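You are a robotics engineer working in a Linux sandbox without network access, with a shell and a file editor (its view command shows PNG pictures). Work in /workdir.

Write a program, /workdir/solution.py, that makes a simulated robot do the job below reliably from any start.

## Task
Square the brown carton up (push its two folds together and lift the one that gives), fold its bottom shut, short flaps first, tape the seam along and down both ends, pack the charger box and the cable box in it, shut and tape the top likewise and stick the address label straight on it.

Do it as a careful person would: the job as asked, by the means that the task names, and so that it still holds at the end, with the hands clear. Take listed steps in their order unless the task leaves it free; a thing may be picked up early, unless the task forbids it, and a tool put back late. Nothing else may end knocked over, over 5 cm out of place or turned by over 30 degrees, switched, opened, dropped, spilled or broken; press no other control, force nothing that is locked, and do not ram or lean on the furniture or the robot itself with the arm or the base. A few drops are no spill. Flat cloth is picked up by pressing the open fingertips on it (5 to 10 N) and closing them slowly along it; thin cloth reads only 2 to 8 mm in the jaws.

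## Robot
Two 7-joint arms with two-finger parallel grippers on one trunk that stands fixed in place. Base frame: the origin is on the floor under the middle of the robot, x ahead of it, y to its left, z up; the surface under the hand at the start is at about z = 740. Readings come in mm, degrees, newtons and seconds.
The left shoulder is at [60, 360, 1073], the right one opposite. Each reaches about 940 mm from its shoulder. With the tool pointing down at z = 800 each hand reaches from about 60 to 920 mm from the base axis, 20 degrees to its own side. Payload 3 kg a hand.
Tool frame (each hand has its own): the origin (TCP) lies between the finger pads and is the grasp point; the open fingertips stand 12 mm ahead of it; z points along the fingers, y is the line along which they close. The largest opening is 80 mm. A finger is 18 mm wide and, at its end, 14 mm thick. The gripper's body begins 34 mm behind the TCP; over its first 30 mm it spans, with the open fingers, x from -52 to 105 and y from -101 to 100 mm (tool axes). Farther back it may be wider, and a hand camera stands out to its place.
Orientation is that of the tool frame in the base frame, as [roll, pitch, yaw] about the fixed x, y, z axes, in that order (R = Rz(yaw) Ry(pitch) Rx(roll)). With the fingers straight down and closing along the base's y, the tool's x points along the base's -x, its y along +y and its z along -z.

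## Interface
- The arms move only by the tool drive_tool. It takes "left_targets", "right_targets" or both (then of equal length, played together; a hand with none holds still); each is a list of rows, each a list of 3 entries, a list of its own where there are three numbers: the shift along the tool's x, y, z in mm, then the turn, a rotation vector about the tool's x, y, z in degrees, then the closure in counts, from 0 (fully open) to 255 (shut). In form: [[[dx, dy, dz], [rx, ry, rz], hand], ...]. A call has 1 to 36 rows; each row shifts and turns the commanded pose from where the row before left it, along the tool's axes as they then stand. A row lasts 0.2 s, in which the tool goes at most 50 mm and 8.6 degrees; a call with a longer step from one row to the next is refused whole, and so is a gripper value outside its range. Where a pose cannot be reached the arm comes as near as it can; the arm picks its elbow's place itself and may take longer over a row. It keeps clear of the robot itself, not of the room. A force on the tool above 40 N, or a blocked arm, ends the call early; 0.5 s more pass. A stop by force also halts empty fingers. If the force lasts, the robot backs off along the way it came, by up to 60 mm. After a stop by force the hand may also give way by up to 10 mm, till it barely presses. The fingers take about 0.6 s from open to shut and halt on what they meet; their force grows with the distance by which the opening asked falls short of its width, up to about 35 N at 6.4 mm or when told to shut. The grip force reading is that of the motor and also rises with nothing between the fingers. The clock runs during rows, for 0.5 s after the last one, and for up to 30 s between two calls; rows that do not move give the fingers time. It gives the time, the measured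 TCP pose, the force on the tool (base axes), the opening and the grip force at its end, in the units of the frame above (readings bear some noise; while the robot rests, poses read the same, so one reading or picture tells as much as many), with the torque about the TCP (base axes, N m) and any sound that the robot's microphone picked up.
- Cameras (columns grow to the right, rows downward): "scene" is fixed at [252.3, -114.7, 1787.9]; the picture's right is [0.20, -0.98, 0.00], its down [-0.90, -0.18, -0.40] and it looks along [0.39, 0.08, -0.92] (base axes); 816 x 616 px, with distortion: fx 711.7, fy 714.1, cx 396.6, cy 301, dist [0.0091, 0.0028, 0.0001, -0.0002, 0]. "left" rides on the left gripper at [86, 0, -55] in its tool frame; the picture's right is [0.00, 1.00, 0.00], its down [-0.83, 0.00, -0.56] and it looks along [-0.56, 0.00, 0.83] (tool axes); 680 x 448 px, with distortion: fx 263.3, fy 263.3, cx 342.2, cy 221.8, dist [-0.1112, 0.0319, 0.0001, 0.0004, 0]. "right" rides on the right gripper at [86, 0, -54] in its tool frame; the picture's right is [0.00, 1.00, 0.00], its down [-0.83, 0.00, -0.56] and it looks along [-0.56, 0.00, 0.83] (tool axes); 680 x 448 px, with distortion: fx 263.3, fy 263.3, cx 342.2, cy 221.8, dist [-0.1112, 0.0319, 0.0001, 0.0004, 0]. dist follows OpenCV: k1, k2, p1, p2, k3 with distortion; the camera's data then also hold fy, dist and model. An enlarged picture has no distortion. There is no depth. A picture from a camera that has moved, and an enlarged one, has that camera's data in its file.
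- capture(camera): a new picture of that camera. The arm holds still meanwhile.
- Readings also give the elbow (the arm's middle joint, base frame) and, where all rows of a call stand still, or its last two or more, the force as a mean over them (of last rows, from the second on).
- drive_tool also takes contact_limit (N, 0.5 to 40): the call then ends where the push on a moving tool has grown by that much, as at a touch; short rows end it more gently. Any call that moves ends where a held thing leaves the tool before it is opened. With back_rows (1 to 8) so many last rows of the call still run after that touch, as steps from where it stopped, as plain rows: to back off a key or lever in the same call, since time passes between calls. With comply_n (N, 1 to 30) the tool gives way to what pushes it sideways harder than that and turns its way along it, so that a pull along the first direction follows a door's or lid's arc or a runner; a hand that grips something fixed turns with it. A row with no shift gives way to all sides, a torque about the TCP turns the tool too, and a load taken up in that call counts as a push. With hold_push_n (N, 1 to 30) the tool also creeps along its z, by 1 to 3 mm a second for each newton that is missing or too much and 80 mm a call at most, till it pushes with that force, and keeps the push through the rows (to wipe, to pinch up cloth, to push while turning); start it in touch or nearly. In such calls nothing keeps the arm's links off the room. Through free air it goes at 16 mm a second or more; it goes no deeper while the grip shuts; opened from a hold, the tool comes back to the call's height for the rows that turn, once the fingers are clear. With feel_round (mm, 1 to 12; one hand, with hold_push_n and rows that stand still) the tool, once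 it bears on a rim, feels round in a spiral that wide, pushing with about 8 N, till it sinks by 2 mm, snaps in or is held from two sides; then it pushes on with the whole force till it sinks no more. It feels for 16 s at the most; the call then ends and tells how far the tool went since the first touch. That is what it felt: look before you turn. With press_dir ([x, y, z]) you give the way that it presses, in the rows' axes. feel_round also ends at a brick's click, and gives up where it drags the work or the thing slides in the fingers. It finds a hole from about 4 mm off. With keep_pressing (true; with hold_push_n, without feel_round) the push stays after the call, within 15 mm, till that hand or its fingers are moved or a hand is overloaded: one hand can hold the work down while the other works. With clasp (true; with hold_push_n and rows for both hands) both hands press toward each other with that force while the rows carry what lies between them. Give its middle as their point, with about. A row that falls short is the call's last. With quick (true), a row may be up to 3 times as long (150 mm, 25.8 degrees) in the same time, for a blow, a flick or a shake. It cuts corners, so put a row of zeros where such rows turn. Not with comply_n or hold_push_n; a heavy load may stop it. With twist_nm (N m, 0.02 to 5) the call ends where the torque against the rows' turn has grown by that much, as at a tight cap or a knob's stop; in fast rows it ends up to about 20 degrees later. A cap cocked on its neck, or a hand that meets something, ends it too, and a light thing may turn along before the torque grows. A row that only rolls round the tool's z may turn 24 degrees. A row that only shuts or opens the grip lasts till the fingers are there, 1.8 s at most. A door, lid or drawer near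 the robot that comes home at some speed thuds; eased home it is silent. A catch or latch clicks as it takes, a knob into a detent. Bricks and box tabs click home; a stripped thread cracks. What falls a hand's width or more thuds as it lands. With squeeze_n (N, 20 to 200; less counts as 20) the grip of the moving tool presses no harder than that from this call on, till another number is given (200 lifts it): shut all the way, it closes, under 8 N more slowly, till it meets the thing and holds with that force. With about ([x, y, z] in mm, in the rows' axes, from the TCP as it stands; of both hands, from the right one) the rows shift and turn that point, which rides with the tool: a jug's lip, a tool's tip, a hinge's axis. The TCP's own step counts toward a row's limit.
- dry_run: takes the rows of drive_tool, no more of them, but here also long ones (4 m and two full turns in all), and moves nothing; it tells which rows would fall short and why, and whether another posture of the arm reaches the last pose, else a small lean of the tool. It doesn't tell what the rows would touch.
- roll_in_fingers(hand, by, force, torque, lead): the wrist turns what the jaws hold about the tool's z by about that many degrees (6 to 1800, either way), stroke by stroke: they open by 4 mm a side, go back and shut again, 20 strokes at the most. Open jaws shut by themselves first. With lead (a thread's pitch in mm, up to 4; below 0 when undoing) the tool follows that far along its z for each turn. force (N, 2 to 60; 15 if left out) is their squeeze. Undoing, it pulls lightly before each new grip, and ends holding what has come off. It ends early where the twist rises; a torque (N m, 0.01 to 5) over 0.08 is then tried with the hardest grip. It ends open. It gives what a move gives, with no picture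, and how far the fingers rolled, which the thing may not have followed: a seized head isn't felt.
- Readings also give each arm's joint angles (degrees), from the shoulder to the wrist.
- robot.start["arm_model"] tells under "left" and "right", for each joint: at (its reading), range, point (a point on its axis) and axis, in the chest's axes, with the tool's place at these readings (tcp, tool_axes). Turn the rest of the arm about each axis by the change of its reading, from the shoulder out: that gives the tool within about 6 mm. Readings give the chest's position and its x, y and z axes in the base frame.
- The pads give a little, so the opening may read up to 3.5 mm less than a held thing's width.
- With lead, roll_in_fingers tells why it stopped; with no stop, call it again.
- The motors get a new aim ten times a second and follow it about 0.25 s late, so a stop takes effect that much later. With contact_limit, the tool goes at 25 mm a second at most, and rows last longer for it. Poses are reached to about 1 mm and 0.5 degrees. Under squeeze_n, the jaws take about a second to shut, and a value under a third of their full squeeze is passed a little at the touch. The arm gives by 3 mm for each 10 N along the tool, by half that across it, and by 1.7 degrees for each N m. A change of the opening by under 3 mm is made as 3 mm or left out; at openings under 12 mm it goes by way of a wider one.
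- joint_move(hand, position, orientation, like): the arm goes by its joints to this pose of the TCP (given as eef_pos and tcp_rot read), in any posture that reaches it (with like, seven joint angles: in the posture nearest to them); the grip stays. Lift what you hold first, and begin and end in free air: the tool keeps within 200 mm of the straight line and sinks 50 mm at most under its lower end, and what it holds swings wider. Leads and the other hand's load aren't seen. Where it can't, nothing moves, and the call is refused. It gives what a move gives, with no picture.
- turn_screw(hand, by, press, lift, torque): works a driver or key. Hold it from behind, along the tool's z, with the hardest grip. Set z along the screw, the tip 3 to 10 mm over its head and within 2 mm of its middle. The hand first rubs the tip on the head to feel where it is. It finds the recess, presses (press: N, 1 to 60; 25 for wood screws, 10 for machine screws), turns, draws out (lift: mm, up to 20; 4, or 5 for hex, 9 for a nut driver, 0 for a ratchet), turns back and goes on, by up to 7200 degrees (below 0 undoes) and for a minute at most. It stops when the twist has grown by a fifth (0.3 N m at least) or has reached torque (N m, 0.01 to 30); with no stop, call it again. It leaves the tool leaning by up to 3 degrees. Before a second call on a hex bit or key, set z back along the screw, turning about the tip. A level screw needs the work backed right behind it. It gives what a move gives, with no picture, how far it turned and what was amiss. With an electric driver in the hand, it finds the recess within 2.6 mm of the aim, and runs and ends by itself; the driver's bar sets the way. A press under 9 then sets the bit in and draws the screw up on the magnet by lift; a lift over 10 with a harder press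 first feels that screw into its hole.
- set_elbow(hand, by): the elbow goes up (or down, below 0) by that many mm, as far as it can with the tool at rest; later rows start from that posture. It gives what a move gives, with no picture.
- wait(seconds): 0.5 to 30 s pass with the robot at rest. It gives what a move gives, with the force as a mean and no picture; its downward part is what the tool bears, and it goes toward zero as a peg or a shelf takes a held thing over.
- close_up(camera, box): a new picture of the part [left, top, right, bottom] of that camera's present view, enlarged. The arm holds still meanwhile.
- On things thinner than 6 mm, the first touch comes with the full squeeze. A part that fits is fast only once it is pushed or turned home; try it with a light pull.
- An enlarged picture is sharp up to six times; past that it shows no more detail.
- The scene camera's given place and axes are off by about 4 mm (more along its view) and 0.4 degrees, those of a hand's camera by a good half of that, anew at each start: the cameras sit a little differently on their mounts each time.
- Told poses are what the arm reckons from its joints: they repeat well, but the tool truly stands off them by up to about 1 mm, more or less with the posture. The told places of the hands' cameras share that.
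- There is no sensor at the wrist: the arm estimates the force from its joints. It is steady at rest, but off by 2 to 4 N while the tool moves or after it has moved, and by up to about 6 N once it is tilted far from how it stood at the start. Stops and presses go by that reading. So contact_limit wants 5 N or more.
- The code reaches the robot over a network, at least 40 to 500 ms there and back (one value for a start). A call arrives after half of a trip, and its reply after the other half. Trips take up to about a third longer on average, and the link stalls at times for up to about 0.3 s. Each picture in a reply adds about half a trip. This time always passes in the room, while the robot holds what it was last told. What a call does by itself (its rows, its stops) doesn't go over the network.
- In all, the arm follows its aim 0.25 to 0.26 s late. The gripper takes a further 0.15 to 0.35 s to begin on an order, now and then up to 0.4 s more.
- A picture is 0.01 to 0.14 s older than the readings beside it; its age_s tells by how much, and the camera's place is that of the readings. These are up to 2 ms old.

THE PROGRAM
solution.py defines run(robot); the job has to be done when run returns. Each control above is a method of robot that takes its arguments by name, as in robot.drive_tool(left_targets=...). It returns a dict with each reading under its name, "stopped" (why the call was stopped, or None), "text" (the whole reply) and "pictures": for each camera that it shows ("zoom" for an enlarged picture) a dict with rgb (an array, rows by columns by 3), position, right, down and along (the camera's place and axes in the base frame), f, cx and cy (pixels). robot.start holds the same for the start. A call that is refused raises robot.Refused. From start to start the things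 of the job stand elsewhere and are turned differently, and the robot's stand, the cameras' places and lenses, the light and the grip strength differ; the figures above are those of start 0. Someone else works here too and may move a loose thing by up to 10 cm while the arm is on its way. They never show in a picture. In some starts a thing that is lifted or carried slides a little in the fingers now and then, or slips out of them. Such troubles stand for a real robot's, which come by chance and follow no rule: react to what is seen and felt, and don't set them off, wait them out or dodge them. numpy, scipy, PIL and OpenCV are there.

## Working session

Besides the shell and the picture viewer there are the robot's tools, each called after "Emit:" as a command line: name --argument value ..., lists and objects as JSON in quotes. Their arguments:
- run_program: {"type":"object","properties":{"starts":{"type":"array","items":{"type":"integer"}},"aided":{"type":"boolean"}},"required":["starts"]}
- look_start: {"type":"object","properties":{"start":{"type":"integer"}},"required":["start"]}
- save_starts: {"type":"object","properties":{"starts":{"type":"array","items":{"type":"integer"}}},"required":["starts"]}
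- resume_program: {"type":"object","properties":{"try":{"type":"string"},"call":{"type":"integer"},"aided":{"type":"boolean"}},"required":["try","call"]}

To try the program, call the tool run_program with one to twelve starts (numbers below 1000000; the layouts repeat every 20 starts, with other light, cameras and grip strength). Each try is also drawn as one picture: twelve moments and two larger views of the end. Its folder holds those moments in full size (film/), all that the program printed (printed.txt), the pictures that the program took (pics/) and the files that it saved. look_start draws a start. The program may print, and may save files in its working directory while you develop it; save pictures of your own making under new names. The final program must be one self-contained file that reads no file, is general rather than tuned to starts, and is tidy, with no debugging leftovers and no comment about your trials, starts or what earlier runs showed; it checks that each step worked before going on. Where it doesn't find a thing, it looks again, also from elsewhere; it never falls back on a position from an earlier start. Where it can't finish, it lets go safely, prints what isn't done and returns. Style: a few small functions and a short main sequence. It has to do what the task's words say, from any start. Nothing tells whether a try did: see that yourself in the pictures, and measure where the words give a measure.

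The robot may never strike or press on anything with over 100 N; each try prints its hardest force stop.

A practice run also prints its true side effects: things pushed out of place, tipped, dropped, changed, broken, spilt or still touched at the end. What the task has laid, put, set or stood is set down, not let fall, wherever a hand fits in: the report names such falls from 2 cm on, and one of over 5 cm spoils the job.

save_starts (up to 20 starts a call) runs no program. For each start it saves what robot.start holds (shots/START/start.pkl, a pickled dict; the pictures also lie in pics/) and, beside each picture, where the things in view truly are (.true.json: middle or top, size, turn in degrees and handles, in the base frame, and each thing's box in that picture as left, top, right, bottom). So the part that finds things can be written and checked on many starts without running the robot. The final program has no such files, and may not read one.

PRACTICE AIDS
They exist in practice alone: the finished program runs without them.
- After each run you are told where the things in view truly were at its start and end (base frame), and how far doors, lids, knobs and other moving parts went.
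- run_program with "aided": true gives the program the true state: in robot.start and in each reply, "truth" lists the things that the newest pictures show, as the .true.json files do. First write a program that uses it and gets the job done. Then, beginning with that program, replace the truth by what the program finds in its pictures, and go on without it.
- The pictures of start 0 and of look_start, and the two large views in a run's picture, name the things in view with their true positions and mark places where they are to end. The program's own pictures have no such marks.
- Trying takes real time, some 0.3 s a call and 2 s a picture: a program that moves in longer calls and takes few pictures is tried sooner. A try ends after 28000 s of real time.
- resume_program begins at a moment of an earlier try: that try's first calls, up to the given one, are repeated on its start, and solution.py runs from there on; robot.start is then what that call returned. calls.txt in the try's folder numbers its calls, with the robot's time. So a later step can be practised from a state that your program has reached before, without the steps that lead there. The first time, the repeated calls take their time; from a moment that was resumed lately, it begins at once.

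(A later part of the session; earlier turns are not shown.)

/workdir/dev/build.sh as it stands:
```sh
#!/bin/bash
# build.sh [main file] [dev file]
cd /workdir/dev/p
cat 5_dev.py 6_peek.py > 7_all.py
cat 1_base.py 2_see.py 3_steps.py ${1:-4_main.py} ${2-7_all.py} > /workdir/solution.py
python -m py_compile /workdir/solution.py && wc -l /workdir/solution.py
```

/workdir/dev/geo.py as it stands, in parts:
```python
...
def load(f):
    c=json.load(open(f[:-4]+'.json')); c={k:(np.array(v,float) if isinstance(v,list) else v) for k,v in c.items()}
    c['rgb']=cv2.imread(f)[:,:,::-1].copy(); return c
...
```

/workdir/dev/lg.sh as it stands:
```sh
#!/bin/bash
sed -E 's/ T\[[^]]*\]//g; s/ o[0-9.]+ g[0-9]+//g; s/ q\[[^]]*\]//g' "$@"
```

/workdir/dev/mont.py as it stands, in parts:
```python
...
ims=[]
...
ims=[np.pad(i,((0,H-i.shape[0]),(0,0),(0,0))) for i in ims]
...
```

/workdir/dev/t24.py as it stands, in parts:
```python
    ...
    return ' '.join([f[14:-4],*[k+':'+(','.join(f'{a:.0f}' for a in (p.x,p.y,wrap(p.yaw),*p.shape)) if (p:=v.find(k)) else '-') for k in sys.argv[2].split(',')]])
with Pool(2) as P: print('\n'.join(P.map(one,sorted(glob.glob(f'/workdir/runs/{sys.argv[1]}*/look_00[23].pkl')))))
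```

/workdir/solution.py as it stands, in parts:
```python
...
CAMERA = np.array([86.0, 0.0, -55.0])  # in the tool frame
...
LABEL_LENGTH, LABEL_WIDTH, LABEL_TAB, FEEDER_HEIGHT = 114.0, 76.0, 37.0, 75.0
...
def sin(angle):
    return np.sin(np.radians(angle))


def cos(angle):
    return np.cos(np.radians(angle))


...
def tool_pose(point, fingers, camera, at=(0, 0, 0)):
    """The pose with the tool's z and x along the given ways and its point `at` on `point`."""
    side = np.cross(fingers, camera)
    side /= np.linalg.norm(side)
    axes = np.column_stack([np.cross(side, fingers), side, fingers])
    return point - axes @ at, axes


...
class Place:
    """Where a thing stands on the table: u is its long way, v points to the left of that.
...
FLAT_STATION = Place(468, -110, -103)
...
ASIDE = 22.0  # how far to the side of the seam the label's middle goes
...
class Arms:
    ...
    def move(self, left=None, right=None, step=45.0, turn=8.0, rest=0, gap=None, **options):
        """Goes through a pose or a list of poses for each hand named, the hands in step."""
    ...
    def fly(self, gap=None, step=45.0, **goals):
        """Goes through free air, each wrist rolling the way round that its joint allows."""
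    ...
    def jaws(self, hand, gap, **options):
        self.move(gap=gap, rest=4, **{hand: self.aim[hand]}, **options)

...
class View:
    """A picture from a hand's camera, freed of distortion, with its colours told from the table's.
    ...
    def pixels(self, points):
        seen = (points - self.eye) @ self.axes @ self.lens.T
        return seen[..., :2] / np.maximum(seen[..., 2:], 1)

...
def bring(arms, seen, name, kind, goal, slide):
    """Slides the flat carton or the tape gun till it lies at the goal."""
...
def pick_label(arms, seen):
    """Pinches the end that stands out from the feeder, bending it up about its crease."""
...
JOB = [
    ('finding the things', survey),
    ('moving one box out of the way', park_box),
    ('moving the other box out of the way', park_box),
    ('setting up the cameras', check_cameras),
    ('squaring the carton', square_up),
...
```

```bash
cd /workdir/runs/065_start215; ls pics | tail -30 | tr '\n' ' '; cd ../../dev; cat mont.py; cat > showpk.py <<'E'
import sys,pickle,numpy as np,cv2,glob
from PIL import Image
# showpk.py run N N ... -> montage of raw pictures in look_/conf_ pickles
run=glob.glob(f'/workdir/runs/{sys.argv[1]}*')[0]; ims=[]
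for n in sys.argv[2:]:
    f=(glob.glob(f'{run}/look_{int(n):03d}.pkl')+glob.glob(f'{run}/conf_{int(n):03d}.pkl'))[0]; d=pickle.load(open(f,'rb'))
    for s in d.get('shots',[d]):
        im=s['pic']['rgb'].copy(); cv2.putText(im,str(n),(5,20),0,0.7,(255,0,0),2); ims.append(im)
while len(ims)%2: ims.append(0*ims[0])
Image.fromarray(np.vstack([np.hstack(ims[i:i+2]) for i in range(0,len(ims),2)])).save('/workdir/dev/pics/m.png')
E
python showpk.py 065_start215 395 399 414 418; ls pics/m.png
```

```text
527_left.json 527_left.png 530_left.json 530_left.png 532_left.json 532_left.png 540_left.json 540_left.png 542_left.json 542_left.png 544_left.json 544_left.png 546_left.json 546_left.png 548_left.json 548_left.png 550_left.json 550_left.png 557_left.json 557_left.png 559_left.json 559_left.png 562_left.json 562_left.png 564_left.json 564_left.png 566_left.json 566_left.png 568_left.json 568_left.png import sys,cv2,numpy as np
# usage: mont.py cols width files...
cols=int(sys.argv[1]); w=int(sys.argv[2]); fs=sys.argv[3:]
ims=[]
for f in fs:
    im=cv2.imread(f); h=int(im.shape[0]*w/im.shape[1]); im=cv2.resize(im,(w,h),interpolation=cv2.INTER_AREA)
    cv2.putText(im,f.split('/')[-1][:-4],(5,18),0,0.55,(0,255,255),2); ims.append(im)
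H=max(i.shape[0] for i in ims)
ims=[np.pad(i,((0,H-i.shape[0]),(0,0),(0,0))) for i in ims]
while len(ims)%cols: ims.append(np.zeros_like(ims[0]))
cv2.imwrite('/workdir/pics/m.png',np.vstack([np.hstack(ims[i:i+cols]) for i in range(0,len(ims),cols)]))Traceback (most recent call last):
  File "/workdir/dev/showpk.py", line 10, in <module>
    Image.fromarray(np.vstack([np.hstack(ims[i:i+2]) for i in range(0,len(ims),2)])).save('/workdir/dev/pics/m.png')
    ~~~~~~~~~~~~~~~~~~~~~~~~~~~~~~~~~~~~~~~~~~~~~~~~~~~~~~~~~~~~~~~~~~~~~~~~~~~~~~~~~~~~~^^^^^^^^^^^^^^^^^^^^^^^^^^^
    fp = builtins.open(filename, "w+b")
FileNotFoundError: [Errno 2] No such file or directory: '/workdir/dev/pics/m.png'
ls: cannot access 'pics/m.png': No such file or directory
```

View /workdir/dev/pics/m.png

```text
The path /workdir/dev/pics/m.png does not exist. Please provide a valid path.
```

```bash
cd /workdir/dev; sed -i 's#/workdir/dev/pics/m.png#/workdir/pics/m.png#' showpk.py; python showpk.py 065_start215 395 399 414 418
```

```text
(no output)
```

View /workdir/pics/m.png

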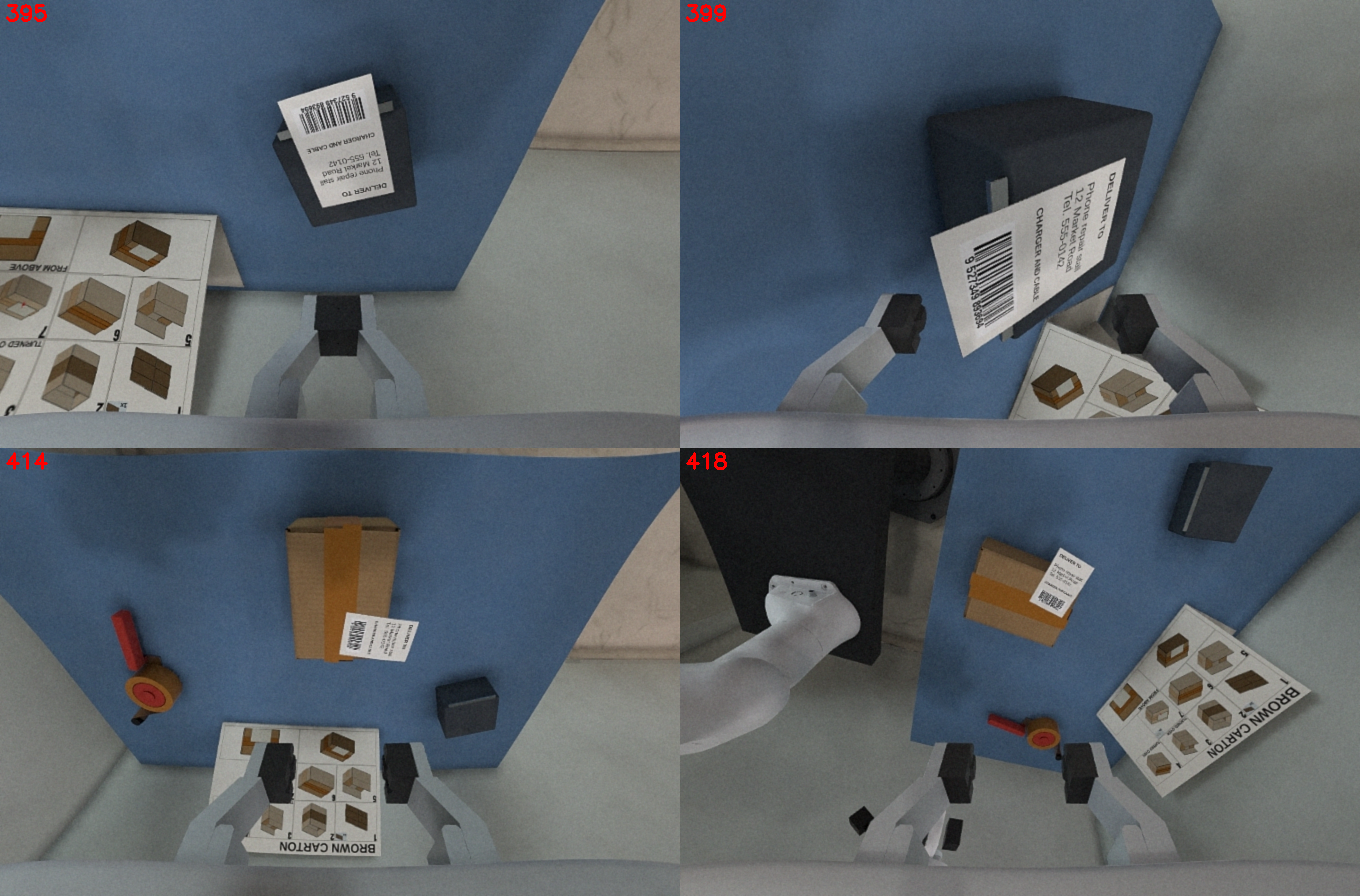

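```bash
cd /workdir/runs; for d in 06[045]_*; do n=$(grep -n "pick_label" $d/log.txt | tail -1 | cut -d: -f1); [ -z "$n" ] && continue; echo "$d $(sed -n "$((n-1))p" $d/log.txt | grep -o 'o[0-9.]* g[0-9]*') | $(sed -n "$((n+2)),$((n+6))p" $d/log.txt | grep -o '[0-9]*\] F\[[^]]*\]' | tr '\n' ' ') $(grep ' l label' $d/log.txt | tail -1 | cut -d' ' -f4-) $(grep ' l shut' $d/log.txt | tail -1 | cut -d' ' -f5)"; done
```

```text
060_start200 o0.3 g37 | 939] F[0,-1,0] 876] F[2,0,1] 877] F[-2,0,2] 880] F[0,-1,0] 936] F[-2,1,-1]  label 494,-107,-3 iou 0.99 491,-129,-4
060_start201 o0.0 g35 | 940] F[0,0,-2] 880] F[-6,1,7] 881] F[-1,0,-1] 880] F[0,0,0] 937] F[0,0,-1]  label 503,-109,-3 iou 0.98 491,-131,-4
060_start204 o0.3 g35 | 938] F[0,0,1] 882] F[1,5,14] 882] F[1,3,0] 879] F[2,2,-1] 936] F[0,2,0]  label 503,-107,-4 iou 0.97 492,-129,-5
060_start205 o0.6 g26 | 938] F[-4,0,3] 880] F[-4,5,12] 882] F[0,-1,1] 878] F[0,-1,2] 935] F[-2,0,2]  label 502,-107,-2 iou 0.98 492,-128,-2
060_start206  | 1007] F[0,0,0] 1120] F[0,0,0] 1020] F[0,-1,-1] 1121] F[0,1,-1]  label NONE 492,-128,-3
060_start207 o0.3 g21 | 939] F[0,-1,-1] 876] F[0,-1,-2] 876] F[1,-1,-2] 879] F[0,0,0] 936] F[2,0,-2]  label 492,-106,-3 iou 0.99 493,-129,-3
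060_start208 o0.3 g29 | 939] F[1,-1,0] 881] F[-5,3,13] 882] F[-1,0,0] 878] F[0,-1,0] 936] F[-1,-2,0]  label 502,-107,-1 iou 0.99 492,-129,-3
064_start203 o0.4 g26 | 941] F[-3,0,1] 878] F[-2,0,2] 878] F[-3,0,1] 881] F[0,-1,0] 938] F[-2,-1,1]  label 495,-106,-1 iou 0.99 490,-129,-1
064_start209 o0.3 g30 | 940] F[1,2,1] 882] F[-4,3,12] 883] F[1,0,0] 880] F[3,1,0] 937] F[2,0,-2]  label 501,-106,-4 iou 0.96 491,-130,-4
064_start210 o0.4 g31 | 939] F[-1,3,-1] 876] F[0,3,0] 876] F[-1,2,0] 879] F[0,3,0] 936] F[0,3,-1]  label 493,-109,-3 iou 0.98 492,-129,-3
064_start211 o65.8 g0 | 1120] F[-2,-3,0] 859] F[2,2,9] 1019] F[2,4,2] 1120] F[3,1,1]  label 700,161,-26 iou 0.96 494,-129,-6
064_start212 o0.3 g31 | 941] F[0,-1,-1] 882] F[-4,3,9] 883] F[1,-1,0] 881] F[2,-1,0] 937] F[0,-2,-2]  label 504,-108,-1 iou 0.99 492,-131,-1
064_start213 o0.3 g40 | 940] F[0,2,-2] 882] F[2,5,10] 882] F[0,2,-2] 880] F[2,2,0] 936] F[0,1,-1]  label 498,-104,-1 iou 0.97 487,-129,-2
064_start214 o0.3 g33 | 939] F[0,-2,-1] 877] F[0,-1,-2] 876] F[-1,-1,-2] 879] F[0,-1,-2] 936] F[-1,0,-2]  label 491,-102,-2 iou 0.99 490,-127,-2
065_start215 o0.3 g33 | 939] F[1,1,2] 875] F[2,-2,3] 875] F[-1,-1,1] 879] F[0,0,0] 935] F[0,0,-1]  label 747,158,16 iou 0.99 NONE
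065_start216 o0.6 g30 | 939] F[0,2,2] 881] F[-6,6,12] 882] F[0,1,0] 878] F[0,1,0] 935] F[0,2,0]  label 504,-109,-2 iou 0.99 488,-132,-2
065_start217 o0.3 g34 | 940] F[2,2,0] 879] F[5,1,7] 879] F[4,0,1] 879] F[3,0,0] 936] F[3,0,-2]  label 501,-109,-5 iou 0.99 492,-130,-6
065_start218 o0.3 g32 | 938] F[1,-1,-1] 876] F[2,0,0] 876] F[1,0,0] 879] F[3,-1,-1] 936] F[2,-2,-3]  label 491,-109,-2 iou 0.97 490,-129,-2
065_start219 o0.4 g36 | 940] F[0,-1,-1] 882] F[0,2,11] 883] F[0,0,-1] 880] F[0,-1,-1] 937] F[0,-1,-1]  label 501,-108,-3 iou 0.98 492,-129,-3
065_start224 o0.3 g37 | 938] F[-3,1,-2] 882] F[-4,7,12] 883] F[-2,4,-1] 878] F[-1,2,-2] 935] F[-3,2,-1]  label 498,-107,-3 iou 0.99 491,-129,-3
```

```bash
cd /workdir/runs/065_start215; sed -n 395,414p calls.txt | cut -c1-200; grep -n -i "label" printed.txt | tail; ls ../034* ../036* ../038* -d
```

```text
395 916.3 s capture
396 920.0 s drive_tool
397 921.4 s drive_tool
398 924.3 s drive_tool
399 924.5 s capture
400 927.5 s drive_tool
401 930.6 s drive_tool
402 933.6 s drive_tool
403 935.4 s drive_tool
404 939.3 s drive_tool
405 941.5 s drive_tool
406 944.4 s drive_tool
407 945.6 s drive_tool
408 947.3 s drive_tool
409 950.5 s drive_tool
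410 958.5 s drive_tool
411 960.0 s drive_tool
412 963.7 s drive_tool
413 965.5 s drive_tool
414 965.7 s capture
2:check_label: nothing of the kind "shut" is to be seen
3:check_label: nothing of the kind "shut" is to be seen
4:check_label: nothing of the kind "shut" is to be seen
5:check_label: nothing of the kind "shut" is to be seen
6:check_label: nothing of the kind "shut" is to be seen
7:check_label: nothing of the kind "shut" is to be seen
8:GAVE UP checking the label
../034_start18
../036_start18
../038_start18
```

```bash
cd /workdir/runs; for d in 06[045]_*; do n=$(grep -n "pick_label" $d/log.txt | tail -1 | cut -d: -f1); [ -z "$n" ] && continue; echo "$d $(sed -n "$((n+3))p" $d/log.txt | grep -o '[0-9]*\] F\[[^]]*\]') || $(awk '/== 19/,/== 20/' $d/log.txt | grep ' l label' | tail -1 | cut -d' ' -f5) $(sed -n "$((n-1))p" $d/log.txt | grep -o 'L\[[^]]*\] F\[[^]]*\] T\[[^]]*\]') $(grep 'cal left' $d/log.txt)"; done; grep -n "label" 065_start215/printed.txt | head -3; ls ../shots | head -30 | tr '\n' ' '; cat ../dev/p/x4.py
```

```text
060_start200 876] F[2,0,1] || 494,-107,-3 L[700,168,837] F[0,-1,0] T[0.1,-0.1,-0.1]   cal left [-1.3 -1.9  0. ]
060_start201 880] F[-6,1,7] || 503,-109,-3 L[831,145,841] F[0,1,3] T[-0.1,-0.7,-0.1]   cal left [ 0.5 -2.   0. ]
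060_start204 882] F[1,5,14] || 503,-107,-4 L[771,62,840] F[3,1,6] T[0.2,-0.1,0.4]   cal left [ 1.9 -0.9  0. ]
060_start205 880] F[-4,5,12] || 502,-107,-2 L[816,218,840] F[-1,0,6] T[0.2,-0.3,-0.0]   cal left [-0.1  0.5  0. ]
060_start206 1120] F[0,0,0] || NONE    cal left [-0.8 -2.6  0. ]
060_start207 876] F[0,-1,-2] || 492,-106,-3 L[760,49,837] F[1,-2,-2] T[0.1,-0.2,0.2]   cal left [-2.5 -0.4  0. ]
060_start208 881] F[-5,3,13] || 502,-107,-1 L[758,160,841] F[1,2,6] T[0.2,-0.5,-0.2]   cal left [1.4 4.3 0. ]
064_start203 878] F[-2,0,2] || 794,62,-14 L[750,73,839] F[-1,1,0] T[-0.2,0.1,0.2]   cal left [0. 0. 0.]
064_start209 882] F[-4,3,12] || 746,80,-2 L[701,82,840] F[2,2,3] T[-0.1,-0.1,-0.4]   cal left [1.2 3.6 0. ]
064_start210 876] F[0,3,0] || 802,231,20 L[759,216,837] F[-2,2,-1] T[-0.1,-0.1,-0.0]   cal left [0.6 0.5 0. ]
064_start211 859] F[2,2,9] || 700,161,-26 L[638,192,906] F[-3,-1,1] T[0.1,-0.5,0.3]   cal left [-3.2 -1.9  0. ]
064_start212 882] F[-4,3,9] || 797,34,1 L[755,34,841] F[0,0,2] T[-0.3,-0.5,-0.1]   cal left [-0.7 -2.4  0. ]
064_start213 882] F[2,5,10] || 783,137,-14 L[742,146,841] F[3,3,5] T[-0.4,-0.1,-0.3]   cal left [ 2.2 -0.9  0. ]
064_start214 877] F[0,-1,-2] || 804,163,-30 L[766,186,837] F[0,-1,0] T[0.1,0.0,0.2]   cal left [2.7 0.8 0. ]
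065_start215 875] F[2,-2,3] || 747,158,16 L[709,147,841] F[2,2,2] T[-0.2,-0.0,-0.2]   cal left [3.8 2.4 0. ]
065_start216 881] F[-6,6,12] || 760,138,-19 L[722,150,845] F[-1,2,6] T[-0.2,-0.4,-0.3]   cal left [-1.6  0.6  0. ]
065_start217 879] F[5,1,7] || 860,171,-23 L[825,185,844] F[9,0,4] T[-0.4,-0.1,-0.4]   cal left [-0.7 -3.9  0. ]
065_start218 876] F[2,0,0] || 832,187,17 L[795,176,841] F[5,-2,-1] T[0.3,0.0,-0.1]   cal left [2.9 0.6 0. ]
065_start219 882] F[0,2,11] || 841,135,12 L[804,130,845] F[4,1,5] T[0.3,-0.6,0.0]   cal left [-0.3 -2.   0. ]
065_start224 882] F[-4,7,12] || 809,74,18 L[773,63,845] F[0,3,5] T[0.2,-0.5,-0.0]   cal left [-1.7  0.3  0. ]
2:check_label: nothing of the kind "shut" is to be seen
3:check_label: nothing of the kind "shut" is to be seen
4:check_label: nothing of the kind "shut" is to be seen
0 1 10 11 12 13 14 15 16 17 18 19 2 3 4 5 6 7 8 9 

def tr(arms, tag=''):
    r = arms.robot.capture(camera='scene')
    T = {t['name'][13:]: t for t in r.get('truth') or [] if t.get('name', '').startswith('brown carton')}
    log(tag, {k: (t.get('now'), np.round(t['centre'][:2]).astype(int).tolist()) for k, t in T.items() if 'centre' in t and ('bottom' in k or 'right wall' in k)}, 'yaw', T.get('', T.get('inside', {})).get('yaw'))
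def slow_fold(arms, seen, middle):
    carton = seen['carton'] = locate(arms, 'left', 'open', seen['carton'], middle)
    first = min(carton.shape[1], 0) - 12
    def pair(angle, lift=0.0):
        def point(hinge, out):
            if angle < 0:
                return on_flap(hinge, out, angle, FLAP, CARD) - 20 * Z
            return on_flap(hinge, out, angle, np.interp(angle, [80, 100], [50, 32]), CARD)
        return [fingertip(point(hinge, out) + lift * Z, out, np.interp(angle, [90, 140], [10, 0]),
                          np.interp(angle, [75, 85], [-9, 9])) for hinge, out in hinges(carton, middle, False)]
    tr(arms, 'before')
    left, right = pair(first, 90)
    arms.fly(left=left, right=right, gap=0)
    arms.both([pair(first)], step=30)
    tr(arms, 'down')
    for angle in np.arange(first + 9, 60, 9.3):
        arms.both([pair(angle)])
        log('   aim', [np.round(arms.aim[h][0]) for h in HANDS]); tr(arms, f'a{angle:.0f}')
    raise SystemExit
JOB[7] = ('slow', slow_fold, BOTTOM_UP)
```

```bash
cd /workdir/dev; cat > p/x5.py <<'E'

def side(arms, tag, at):
    arms.robot.capture(camera='right'); r = arms.robot.capture(camera='right'); p = r['pictures']['right']
    c = View(p).pixels(at)
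    z = arms.robot.close_up(camera='right', box=[int(max(0, c[0] - 105)), int(max(0, c[1] - 70)), int(c[0] + 105), int(c[1] + 70)])
    cv2.imwrite(f'side_{tag}.png', z['pictures']['zoom']['rgb'][..., ::-1])
def label_test(arms, seen):
    arms.camera_offset['left'] = np.array({'215': [3.8, 2.4, 0], '216': [-1.6, .6, 0]}['215' if seen['label'].y > 148 else '216'])
    flat = bring(arms, seen, 'carton', 'flat', FLAT_STATION, drag)
    carton, top = Place(490, -110, 0), 7
    fingers = Y * cos(50) - Z * sin(50)
    arms.fly(right=tool_pose(carton.at(0, -260, 60), fingers, -Y, CAMERA), gap=80)
    pick_label(arms, seen)
    def lay(along, up, slope):
        fingers = carton.u * cos(slope) - Z * sin(slope)
        return tool_pose(carton.at(along - LABEL_LENGTH / 2, ASIDE, top + up) - 32 * fingers, fingers, carton.v)
    at = carton.at(0, ASIDE, 40)
    arms.fly(left=lay(66, 130, 42), step=30)
    arms.move(left=lay(66, 70, 42), step=20, rest=2); side(arms, 'a', at)
    p = arms.robot.capture(camera='left')['pictures']['left']; cv2.imwrite('side_own.png', p['rgb'][..., ::-1])
    arms.move(left=[lay(64, 55, 44), lay(48, 30, 55)], step=5, rest=2); side(arms, 'b', at)
    arms.move(left=[lay(38, 0, 62)], step=5, rest=2); side(arms, 'c', at)
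    arms.jaws('left', 14); side(arms, 'd', at)
    arms.move(left=[lay(14, 3, 62), lay(0, 3, 62)], step=4); side(arms, 'e', at)
    arms.move(left=lay(0, 60, 62)); side(arms, 'f', at)
JOB[1:] = [('label', label_test)]
E
./build.sh; cat p/x5.py >> ../solution.py
```

```text
1370 /workdir/solution.py
```

Emit:
run_program --starts '[215,216]'

```text
start 215: the program ran to its end; ended at 77 s after 48 calls; force stops 0; side effects: pc label is still touched; picture: runs/066_start215/film.png
truly, at the start (base frame, mm): brown carton middle [688.0, -231.0, 742.0], turned -118.0 degrees; charger box middle [636.0, -27.0, 758.0], turned 107.0 degrees; brown carton inside top [649.0, -210.0, 813.0], turned -118.0 degrees; cable box middle [625.0, 156.0, 753.0], turned 114.0 degrees; address label middle [748.0, 156.0, 815.0], turned -74.0 degrees; brown carton back bottom flap middle [546.0, -313.0, 751.0], turned to 0.0 degrees (shut 90.0, open 0.0); brown carton right bottom flap middle [535.0, -342.0, 744.0], turned to -0.0 degrees (shut 90.0, open 0.0); brown carton front bottom flap middle [612.0, -190.0, 742.0], turned to 0.0 degrees (shut 90.0, open 0.0); brown carton left bottom flap middle [629.0, -165.0, 748.0], turned to 0.0 degrees (shut 90.0, open 0.0); brown carton back wall middle [622.0, -354.0, 751.0], turned to 178.0 degrees (shut 90.0, open 0.0); brown carton right wall middle [607.0, -381.0, 744.0], turned to 2.0 degrees (shut 90.0, open 0.0); brown carton left wall middle [702.0, -204.0, 748.0], turned to 2.0 degrees (shut 90.0, open 0.0); label feeder middle [773.0, 163.0, 777.0], turned -74.0 degrees; brown carton back top flap middle [698.0, -395.0, 751.0], turned to 0.0 degrees (shut 90.0, open 0.0); brown carton right top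 flap middle [680.0, -420.0, 744.0], turned to -0.0 degrees (shut 90.0, open 0.0); brown carton front top flap middle [764.0, -272.0, 742.0], turned to 0.0 degrees (shut 90.0, open 0.0)
truly, at the end (base frame, mm): charger box middle [642.0, 48.0, 758.0], turned 65.0 degrees; cable box middle [625.0, 156.0, 753.0], turned 114.0 degrees; address label middle [444.0, -86.0, 790.0], turned -80.0 degrees; brown carton right top flap middle [462.0, -218.0, 744.0], turned to -0.0 degrees (shut 90.0, open 0.0); brown carton back top flap middle [468.0, -188.0, 751.0], turned to 0.0 degrees (shut 90.0, open 0.0); brown carton front top flap middle [476.0, -48.0, 742.0], turned to 0.1 degrees (shut 90.0, open 0.0); brown carton left wall middle [392.0, -13.0, 748.0], turned to 2.0 degrees (shut 90.0, open 0.0); brown carton left top flap middle [474.0, -18.0, 748.0], turned to -0.0 degrees (shut 90.0, open 0.0); brown carton back wall middle [381.0, -183.0, 751.0], turned to 178.0 degrees (shut 90.0, open 0.0); brown carton right wall middle [380.0, -213.0, 744.0], turned to 2.0 degrees (shut 90.0, open 0.0); brown carton front bottom flap middle [304.0, -38.0, 742.0], turned to 0.1 degrees (shut 90.0, open 0.0); brown carton left bottom flap middle [309.0, -8.0, 748.0], turned to 0.0 degrees (shut 90.0, open 0.0); brown carton back bottom flap middle [295.0, -178.0, 751.0], turned to 0.0 degrees (shut 90.0, open 0.0); brown carton right bottom flap middle [297.0, -208.0, 744.0], turned to 0.0 degrees (shut 90.0, open 0.0); red tape gun middle [673.0, -565.0, 769.0], turned -12.0 degrees; label feeder middle [773.0, 163.0, 777.0], turned -74.0 degrees
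truly, parts that move: brown carton back bottom flap turns from 90 (shut) to 0 (open) degrees: 0 at the start, 0 to 0 on the way, 0 at the end; brown carton right bottom flap turns from 90 (shut) to 0 (open) degrees: -0 at the start, -0 to -0 on the way, 0 at the end; brown carton front bottom flap turns from 90 (shut) to 0 (open) degrees: 0 at the start, 0 to 0.1 on the way, 0.1 at the end; brown carton left bottom flap turns from 90 (shut) to 0 (open) degrees: 0 at the start, 0 to 0 on the way, 0 at the end; brown carton back wall turns from 90 (shut) to 0 (open) degrees: 178 at the start, 178 to 178 on the way, 178 at the end; brown carton right wall turns from 90 (shut) to 0 (open) degrees: 2 at the start, 2 to 2 on the way, 2 at the end; brown carton left wall turns from 90 (shut) to 0 (open) degrees: 2 at the start, 2 to 2 on the way, 2 at the end; brown carton back top flap turns from 90 (shut) to 0 (open) degrees: 0 at the start, 0 to 0 on the way, 0 at the end
DONE

start 216: the program ran to its end; ended at 77 s after 49 calls; force stops 0; side effects: pc label is still touched; picture: runs/066_start216/film.png
truly, at the start (base frame, mm): brown carton middle [562.0, -202.0, 742.0], turned -116.0 degrees; charger box middle [678.0, -17.0, 758.0], turned -112.0 degrees; brown carton inside top [522.0, -182.0, 813.0], turned -116.0 degrees; cable box middle [555.0, 198.0, 753.0], turned -86.0 degrees; address label middle [759.0, 139.0, 815.0], turned -109.0 degrees; label feeder middle [783.0, 131.0, 777.0], turned -109.0 degrees; brown carton back wall middle [500.0, -327.0, 751.0], turned to 178.0 degrees (shut 90.0, open 0.0); brown carton back top flap middle [578.0, -365.0, 751.0], turned to 0.0 degrees (shut 90.0, open 0.0); brown carton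 front top flap middle [639.0, -240.0, 742.0], turned to 0.0 degrees (shut 90.0, open 0.0); brown carton left wall middle [575.0, -175.0, 748.0], turned to 2.0 degrees (shut 90.0, open 0.0); brown carton left top flap middle [649.0, -211.0, 748.0], turned to 0.0 degrees (shut 90.0, open 0.0); brown carton back bottom flap middle [423.0, -289.0, 751.0], turned to 0.0 degrees (shut 90.0, open 0.0); brown carton front bottom flap middle [485.0, -163.0, 742.0], turned to 0.0 degrees (shut 90.0, open 0.0); brown carton left bottom flap middle [501.0, -138.0, 748.0], turned to 0.0 degrees (shut 90.0, open 0.0); red tape gun middle [624.0, -531.0, 769.0], turned -7.0 degrees; leaflet middle [908.0, -253.0, 873.0], turned -89.0 degrees
truly, at the end (base frame, mm): brown carton middle [375.0, -48.0, 747.0], turned -84.0 degrees; charger box middle [686.0, 5.0, 758.0], turned -132.0 degrees; cable box middle [555.0, 198.0, 753.0], turned -86.0 degrees; address label middle [435.0, -75.0, 798.0], turned -69.0 degrees; brown carton right top flap middle [476.0, -207.0, 743.0], turned to -0.0 degrees (shut 90.0, open 0.0); brown carton front top flap middle [461.0, -38.0, 747.0], turned to -0.3 degrees (shut 90.0, open 0.0); brown carton back top flap middle [477.0, -177.0, 753.0], turned to 0.0 degrees (shut 90.0, open 0.0); brown carton left wall middle [372.0, -18.0, 757.0], turned to 3.8 degrees (shut 90.0, open 0.0); brown carton left top flap middle [454.0, -9.0, 757.0], turned to 0.7 degrees (shut 90.0, open 0.0); brown carton right wall middle [394.0, -217.0, 743.0], turned to 3.8 degrees (shut 90.0, open 0.0); brown carton back wall middle [391.0, -187.0, 753.0], turned to 176.2 degrees (shut 90.0, open 0.0); brown carton front bottom flap middle [289.0, -57.0, 747.0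], turned to 0.1 degrees (shut 90.0, open 0.0); brown carton left bottom flap middle [290.0, -27.0, 757.0], turned to 0.0 degrees (shut 90.0, open 0.0); brown carton back bottom flap middle [305.0, -197.0, 753.0], turned to 0.0 degrees (shut 90.0, open 0.0); red tape gun middle [624.0, -531.0, 769.0], turned -7.0 degrees; leaflet middle [908.0, -253.0, 873.0], turned -89.0 degrees
truly, parts that move: brown carton back wall turns from 90 (shut) to 0 (open) degrees: 178 at the start, 176.2 to 178 on the way, 176.2 at the end; brown carton back top flap turns from 90 (shut) to 0 (open) degrees: 0 at the start, 0 to 0 on the way, 0 at the end; brown carton front top flap turns from 90 (shut) to 0 (open) degrees: 0 at the start, -0.3 to 0.1 on the way, -0.3 at the end; brown carton left wall turns from 90 (shut) to 0 (open) degrees: 2 at the start, 2 to 3.8 on the way, 3.8 at the end; brown carton left top flap turns from 90 (shut) to 0 (open) degrees: 0 at the start, -0.6 to 0.7 on the way, 0.7 at the end; brown carton back bottom flap turns from 90 (shut) to 0 (open) degrees: 0 at the start, 0 to 0 on the way, 0 at the end; brown carton front bottom flap turns from 90 (shut) to 0 (open) degrees: 0 at the start, 0 to 0.1 on the way, 0.1 at the end; brown carton left bottom flap turns from 90 (shut) to 0 (open) degrees: 0 at the start, 0 to 0 on the way, 0 at the end
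DONE
```

```bash
cd /workdir/runs; python ../dev/mont.py 4 420 066_start215/side_{a,b,c,d,e,f,own}.png 066_start215/side_own.png 066_start216/side_{a,b,c,d,e,f,own}.png; for d in 066*; do ../dev/lg.sh $d/log.txt | tail -12 | cut -c1-100; done
```

```text
#19 t47 pick_label:1197 L[709,147,841] F[-2,0,1]
?20 confirm pick_label label 15842 10672 ratio 1.48
#21 t50 pick_label:1199 L[711,149,845] F[2,2,8]
#22 t53 pick_label:1200 L[660,133,1011] F[-1,1,-1]
#23 t56 label_test:1388 L[475,-89,900] F[-3,0,0]
#24 t58 label_test:1389 L[476,-88,839] F[-2,0,-1]
#29 t62 label_test:1391 L[463,-88,804] F[-2,0,0]
#33 t65 label_test:1392 L[455,-91,781] F[-5,1,12]
#37 t70 label_test:1393 L[457,-91,785] F[-1,0,0]
#41 t74 label_test:1394 L[419,-88,779] F[-2,-1,-1]
#45 t76 label_test:1395 L[418,-88,835] F[-2,0,1]
DONE
#20 t46 pick_label:1197 L[721,150,840] F[0,2,1]
?21 confirm pick_label label 18295 12144 ratio 1.51
#22 t49 pick_label:1199 L[720,150,843] F[-3,3,4]
#23 t52 pick_label:1200 L[672,167,1010] F[1,2,1]
#24 t55 label_test:1388 L[475,-89,898] F[0,2,1]
#25 t57 label_test:1389 L[475,-88,839] F[0,2,1]
#30 t62 label_test:1391 L[463,-89,803] F[0,1,2]
#34 t65 label_test:1392 L[459,-89,782] F[5,1,13]
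#38 t69 label_test:1393 L[458,-89,782] F[0,0,0]
#42 t73 label_test:1394 L[417,-88,778] F[0,1,0]
#46 t76 label_test:1395 L[418,-88,835] F[0,0,0]
DONE
```

View /workdir/pics/m.png

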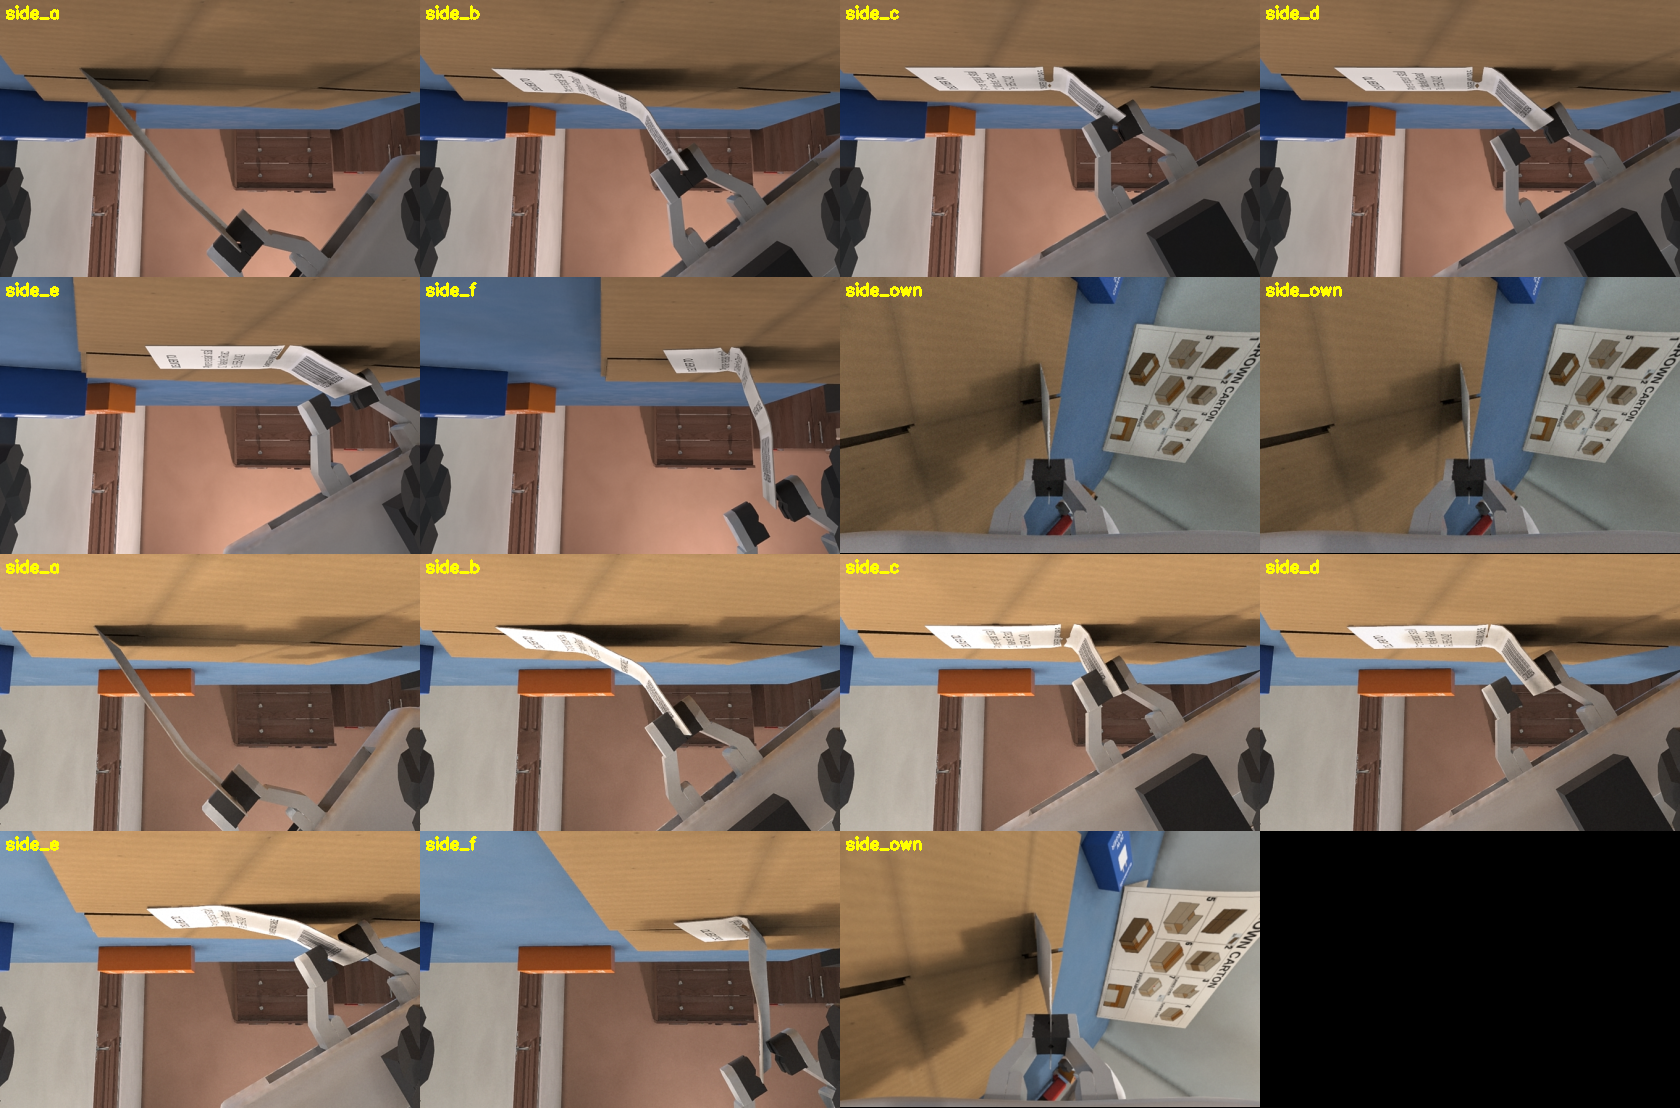

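```bash
cd /workdir/dev; cat t26.py; python t26.py 064 065 | cut -c1-170
```

```text
import re,glob,sys,numpy as np
for f in sorted(sum([glob.glob(f'/workdir/runs/{r}*/log.txt') for r in sys.argv[1:]],[])):
    L=open(f).read().split('\n'); i=0
    idx=[i for i,l in enumerate(L) if l.startswith('  sag')]
    for a,b in zip(idx,idx[1:]+[len(L)]):
        rows=[l for l in L[a:b] if ' lay_tape' in l and l.startswith('#')]
        g=[l.split('->')[1].strip() for l in L[a:b] if l.startswith('  gaps')][:1]
        def R(l):
            m=re.search(r'R\[(.*?)\] F\[(.*?)\] T\[(.*?)\] o(\S+) g(\d+)',l); return [np.array(eval(m[k])) for k in (1,2,3)]+[float(m[4]),int(m[5]),l.count('rip')]
        if len(rows)<2: continue
        p,q=R(rows[0]),R(rows[1]); s=f"{f[14:-8]} g{q[4]} far dT {q[2][1]-p[2][1]:.1f} dF {q[1][0]-p[1][0]} o{q[3]-p[3]:.1f} rip{q[5]}"
        if len(rows)>=14-2:
            p,q=R(rows[8]),R(rows[9]); s+=f" | near dT {q[2][1]-p[2][1]:.1f} dF {q[1][0]-p[1][0]} o{q[3]-p[3]:.1f} rip{q[5]}"
        print(s,'gaps',*g)
064_start203 g26 far dT -1.1 dF 4 o2.6 rip2 | near dT 0.1 dF 0 o0.0 rip0 gaps 0
064_start203 g26 far dT -1.3 dF -1 o-1.5 rip0 gaps
064_start203 g27 far dT -0.8 dF 6 o2.9 rip2 | near dT 0.3 dF 0 o0.0 rip0 gaps 0
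064_start209 g30 far dT -0.9 dF 6 o2.8 rip2 | near dT -0.1 dF 1 o0.0 rip0 gaps 0
064_start209 g30 far dT -1.0 dF 4 o2.8 rip2 | near dT 0.2 dF -1 o0.0 rip0 gaps 0
064_start210 g31 far dT -1.1 dF 5 o2.6 rip2 | near dT 0.5 dF -2 o0.0 rip0 gaps 0
064_start210 g32 far dT -0.8 dF 3 o2.6 rip2 | near dT -0.1 dF 1 o0.0 rip0 gaps 0
064_start211 g21 far dT -0.7 dF 4 o2.8 rip2 | near dT 0.0 dF -2 o0.8 rip0 gaps 0
064_start211 g21 far dT -0.6 dF 1 o3.2 rip1 | near dT -0.2 dF -1 o0.1 rip1 gaps 3
064_start211 g21 far dT -0.6 dF 3 o3.1 rip1 | near dT 0.5 dF 0 o0.0 rip1 gaps 3
064_start211 g21 far dT -0.6 dF 2 o3.0 rip1 | near dT 0.1 dF -1 o0.0 rip1 gaps 0
064_start212 g31 far dT -1.1 dF 5 o2.6 rip2 | near dT -0.2 dF 1 o0.0 rip1 gaps 0
064_start212 g31 far dT -1.0 dF 5 o3.0 rip2 | near dT 0.5 dF -1 o0.0 rip0 gaps 0
064_start213 g40 far dT -1.2 dF 5 o3.2 rip2 | near dT 0.5 dF 1 o0.0 rip0 gaps 0
064_start213 g38 far dT -1.5 dF 9 o2.8 rip2 | near dT 0.3 dF 0 o0.0 rip0 gaps 0
064_start214 g33 far dT -1.0 dF 7 o2.4 rip2 | near dT 0.6 dF 0 o0.0 rip0 gaps 0
064_start214 g33 far dT -1.0 dF 5 o3.3 rip2 | near dT 0.1 dF 1 o0.0 rip0 gaps 0
065_start215 g33 far dT -1.2 dF 8 o3.5 rip2 | near dT 0.1 dF -2 o0.0 rip1 gaps 0
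065_start215 g33 far dT -1.1 dF 7 o3.8 rip2 | near dT 0.0 dF 1 o0.0 rip0 gaps 0
065_start216 g33 far dT -1.2 dF 6 o3.4 rip2 | near dT -0.2 dF 0 o0.0 rip1 gaps 0
065_start216 g33 far dT -0.9 dF 5 o3.1 rip2 | near dT 0.3 dF -1 o0.0 rip0 gaps 0
065_start217 g36 far dT -1.3 dF 7 o3.8 rip2 | near dT -0.1 dF -1 o0.0 rip1 gaps 0
065_start217 g31 far dT -1.0 dF 6 o4.7 rip2 | near dT -0.1 dF -2 o0.0 rip0 gaps 0
065_start218 g32 far dT -0.8 dF 8 o3.5 rip2 | near dT 0.1 dF 1 o0.0 rip1 gaps 0
065_start218 g32 far dT -1.1 dF 7 o3.9 rip2 | near dT 0.0 dF 0 o0.0 rip0 gaps 0
065_start219 g35 far dT -1.4 dF 7 o3.6 rip2 | near dT 0.3 dF -1 o0.0 rip0 gaps 0
065_start219 g36 far dT -0.9 dF 7 o3.2 rip2 | near dT -0.8 dF -2 o2.0 rip0 gaps 12
065_start219 g32 far dT -1.2 dF 8 o4.3 rip2 | near dT 0.1 dF 0 o0.0 rip0 gaps 0
065_start221 g38 far dT -1.2 dF 7 o3.3 rip2 | near dT 0.0 dF 0 o0.0 rip1 gaps 0
065_start224 g37 far dT -1.2 dF 8 o4.5 rip2 | near dT 0.9 dF -1 o0.0 rip0 gaps 0
065_start224 g32 far dT -1.2 dF 8 o4.5 rip2 | near dT 0.7 dF -2 o0.0 rip0 gaps 0
065_start231 g27 far dT -1.0 dF 5 o5.0 rip2 | near dT -1.1 dF -14 o2.8 rip0 gaps 3
065_start231 g26 far dT -0.7 dF 6 o2.5 rip2 gaps
065_start231 g28 far dT -0.9 dF 4 o2.8 rip2 gaps
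065_start231 g26 far dT -0.2 dF 5 o2.8 rip2 gaps
065_start231 g26 far dT -0.5 dF 0 o6.1 rip0 gaps
065_start231 g26 far dT -0.2 dF 2 o1.4 rip1 gaps
```

```bash
cd /workdir/runs/065_start221; awk '/== 18/,0' log.txt | ../../dev/lg.sh | cut -c1-200 | head -90
```

```text
== 18 shutting and taping the top @334
#335 t730 look:1324 L[465,-28,1204] F[-1,0,2]
@336 t730 l open 522,-29,-7,-39,148 iou 0.97
#337 t735 fold_long_flaps:956 L[487,129,978] F[-2,1,1] R[448,-171,977] F[1,0,-2]
#338 t740 fold_long_flaps:957 L[487,129,878] F[-2,0,2] R[448,-171,878] F[0,0,-2]
?340 confirm fold_long_flaps open 44495 30338 ratio 1.47
#341 t745 fold_long_flaps:959 L[476,40,898] F[0,3,3] R[460,-78,894] F[-1,-2,1] left hand out of reach, approached as far as the arm can: row 10 (row 10: the arm would meet the other arm; short by 5.0 
HITCH ['shut_and_tape:1171', 'fold_long_flaps:959', 'both:229'] the left hand cannot reach
#343 t749 back_off:267 L[476,40,897] F[-1,4,4]
#344 t751 back_off:269 L[476,40,1019] F[-1,2,1]
#345 t754 withdraw:262 L[428,330,1119] F[-2,0,0]
#347 t762 back_off:267 R[460,-78,893] F[0,-1,-1]
#348 t765 back_off:269 R[471,4,1029] F[1,0,-2]
#349 t768 withdraw:262 R[451,-216,1281] F[0,0,-2]
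#351 t773 look:1324 L[465,-28,1205] F[-1,1,1]
@352 t773 l open 533,14,-16,89,108 iou 0.89
#353 t778 slide_carton:1108 L[430,330,1120] F[-2,1,0]
#354 t781 drag:719 R[533,15,969] F[0,0,-1]
#355 t783 drag:720 R[533,14,903] F[0,0,0]
#356 t784 drag:722 R[536,19,880] F[1,-1,4] stopped in row 5 (right hand): the force on the tool passed its limit at 41 N (the readings are from after the stop); the commanded pose is now the measured 
HITCH ['shut_and_tape:1169', 'slide_carton:1109', 'drag:722'] stopped in row 5 (right hand): the force on the tool passed its limit at 41 N (the readings are from after the stop); the commanded pose i
#358 t787 back_off:269 L[430,330,1130] F[-2,0,-1]
#359 t788 withdraw:262 L[430,330,1121] F[-2,1,1]
#360 t790 back_off:269 R[536,19,1019] F[0,1,-1]
#361 t793 withdraw:262 R[429,-381,1117] F[0,0,-1]
#363 t797 look:1324 L[476,15,1205] F[-1,1,1]
@364 t797 l open 535,19,-13,110,125 iou 0.85
#365 t801 slide_carton:1108 L[430,330,1121] F[-2,1,1]
#366 t804 drag:719 R[534,20,969] F[1,0,0]
#367 t806 drag:720 R[535,20,904] F[0,-2,1]
#368 t807 drag:722 R[538,24,879] F[0,3,36]
  bear right -> 0.0
#369 t808 drag:724 R[536,14,880] F[-1,-1,1] stopped in row 2 (right hand): the force on the tool passed its limit at 41 N (the readings are from after the stop); the commanded pose is now the measured
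HITCH ['shut_and_tape:1169', 'slide_carton:1109', 'drag:724'] stopped in row 2 (right hand): the force on the tool passed its limit at 41 N (the readings are from after the stop); the commanded pose i
#371 t812 back_off:269 L[429,330,1130] F[-2,1,0]
#372 t813 withdraw:262 L[430,332,1119] F[-1,1,1]
#373 t815 back_off:269 R[536,16,1019] F[1,1,-2]
#374 t818 withdraw:262 R[430,-379,1118] F[1,1,0]
#375 t820 look:1324 L[476,20,1205] F[-2,2,1]
@376 t820 l open NONE
#377 t823 look:1324 L[444,21,1299] F[-2,1,0]
@378 t823 l open 535,15,-14,108,145 iou 0.86
#379 t825 look:1324 L[476,17,1204] F[-2,0,2]
@380 t825 l open NONE
#381 t829 look:1324 L[503,105,1299] F[-2,-1,0]
@382 t829 l open NONE
#383 t833 look:1324 L[390,302,1298] F[-2,0,2]
@384 t833 l open NONE
#385 t836 look:1324 L[593,302,1295] F[-2,1,1]
@386 t836 l open 703,-535,-45,134,124 iou 0.81
#387 t842 look:1324 L[558,-200,1219] F[-2,0,1] left hand out of reach, approached as far as the arm can: row 12 (row 12: the arm is stretched; short by 25.0 mm and 0.0 degrees)
@388 t842 l open NONE
#389 t847 look:1324 L[482,0,1297] F[-2,-1,1]
@390 t847 l open 534,16,-13,132,131 iou 0.85
#391 t850 look:1324 L[478,17,1205] F[-1,1,0]
@392 t850 l open NONE
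HITCH ['shut_and_tape:1169', 'slide_carton:1102', 'locate:522'] nothing of the kind "open" is to be seen
#394 t853 back_off:269 L[478,17,1214] F[-2,2,0]
#395 t856 withdraw:262 L[432,331,1121] F[-2,0,2]
#396 t857 back_off:269 R[431,-379,1129] F[1,-1,-1]
#397 t858 withdraw:262 R[430,-379,1119] F[1,0,-1]
#398 t860 look:1324 L[478,19,1206] F[-2,2,0]
@399 t860 l open NONE
#400 t863 look:1324 L[445,19,1300] F[-2,0,1]
@401 t863 l open 535,16,-14,114,141 iou 0.85
#402 t865 look:1324 L[477,16,1206] F[-2,1,0]
@403 t865 l open NONE
#404 t869 look:1324 L[505,103,1300] F[-1,0,1]
@405 t869 l open 530,3,-13,81,161 iou 0.84
#406 t873 look:1324 L[473,3,1205] F[-1,0,0]
@407 t873 l open NONE
#408 t876 look:1324 L[392,300,1300] F[0,0,1]
@409 t876 l open NONE
#410 t879 look:1324 L[596,299,1298] F[-1,0,0]
@411 t879 l open 701,-534,-45,139,120 iou 0.83
#412 t885 look:1324 L[557,-201,1219] F[-1,0,0] left hand out of reach, approached as far as the arm can: row 12 (row 12: the arm is stretched; short by 27.0 mm and 0.0 degrees)
@413 t885 l open NONE
#414 t890 look:1324 L[482,0,1298] F[-1,0,-1]
@415 t890 l open 534,17,-13,115,140 iou 0.85
#416 t892 look:1324 L[478,18,1205] F[0,0,1]
@417 t892 l open NONE
HITCH ['shut_and_tape:1169', 'slide_carton:1102', 'locate:522'] nothing of the kind "open" is to be seen
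#419 t897 back_off:269 L[478,18,1214] F[-2,1,0]
#420 t900 withdraw:262 L[432,330,1120] F[-2,1,0]
#421 t901 back_off:269 R[431,-380,1129] F[0,-1,-2]
#422 t902 withdraw:262 R[430,-380,1118] F[1,0,-1]
#423 t905 look:1324 L[478,20,1205] F[-1,0,0]
@424 t905 l open NONE
#425 t908 look:1324 L[445,19,1300] F[-3,0,1]
@426 t908 l open 535,16,-14,115,136 iou 0.86
```

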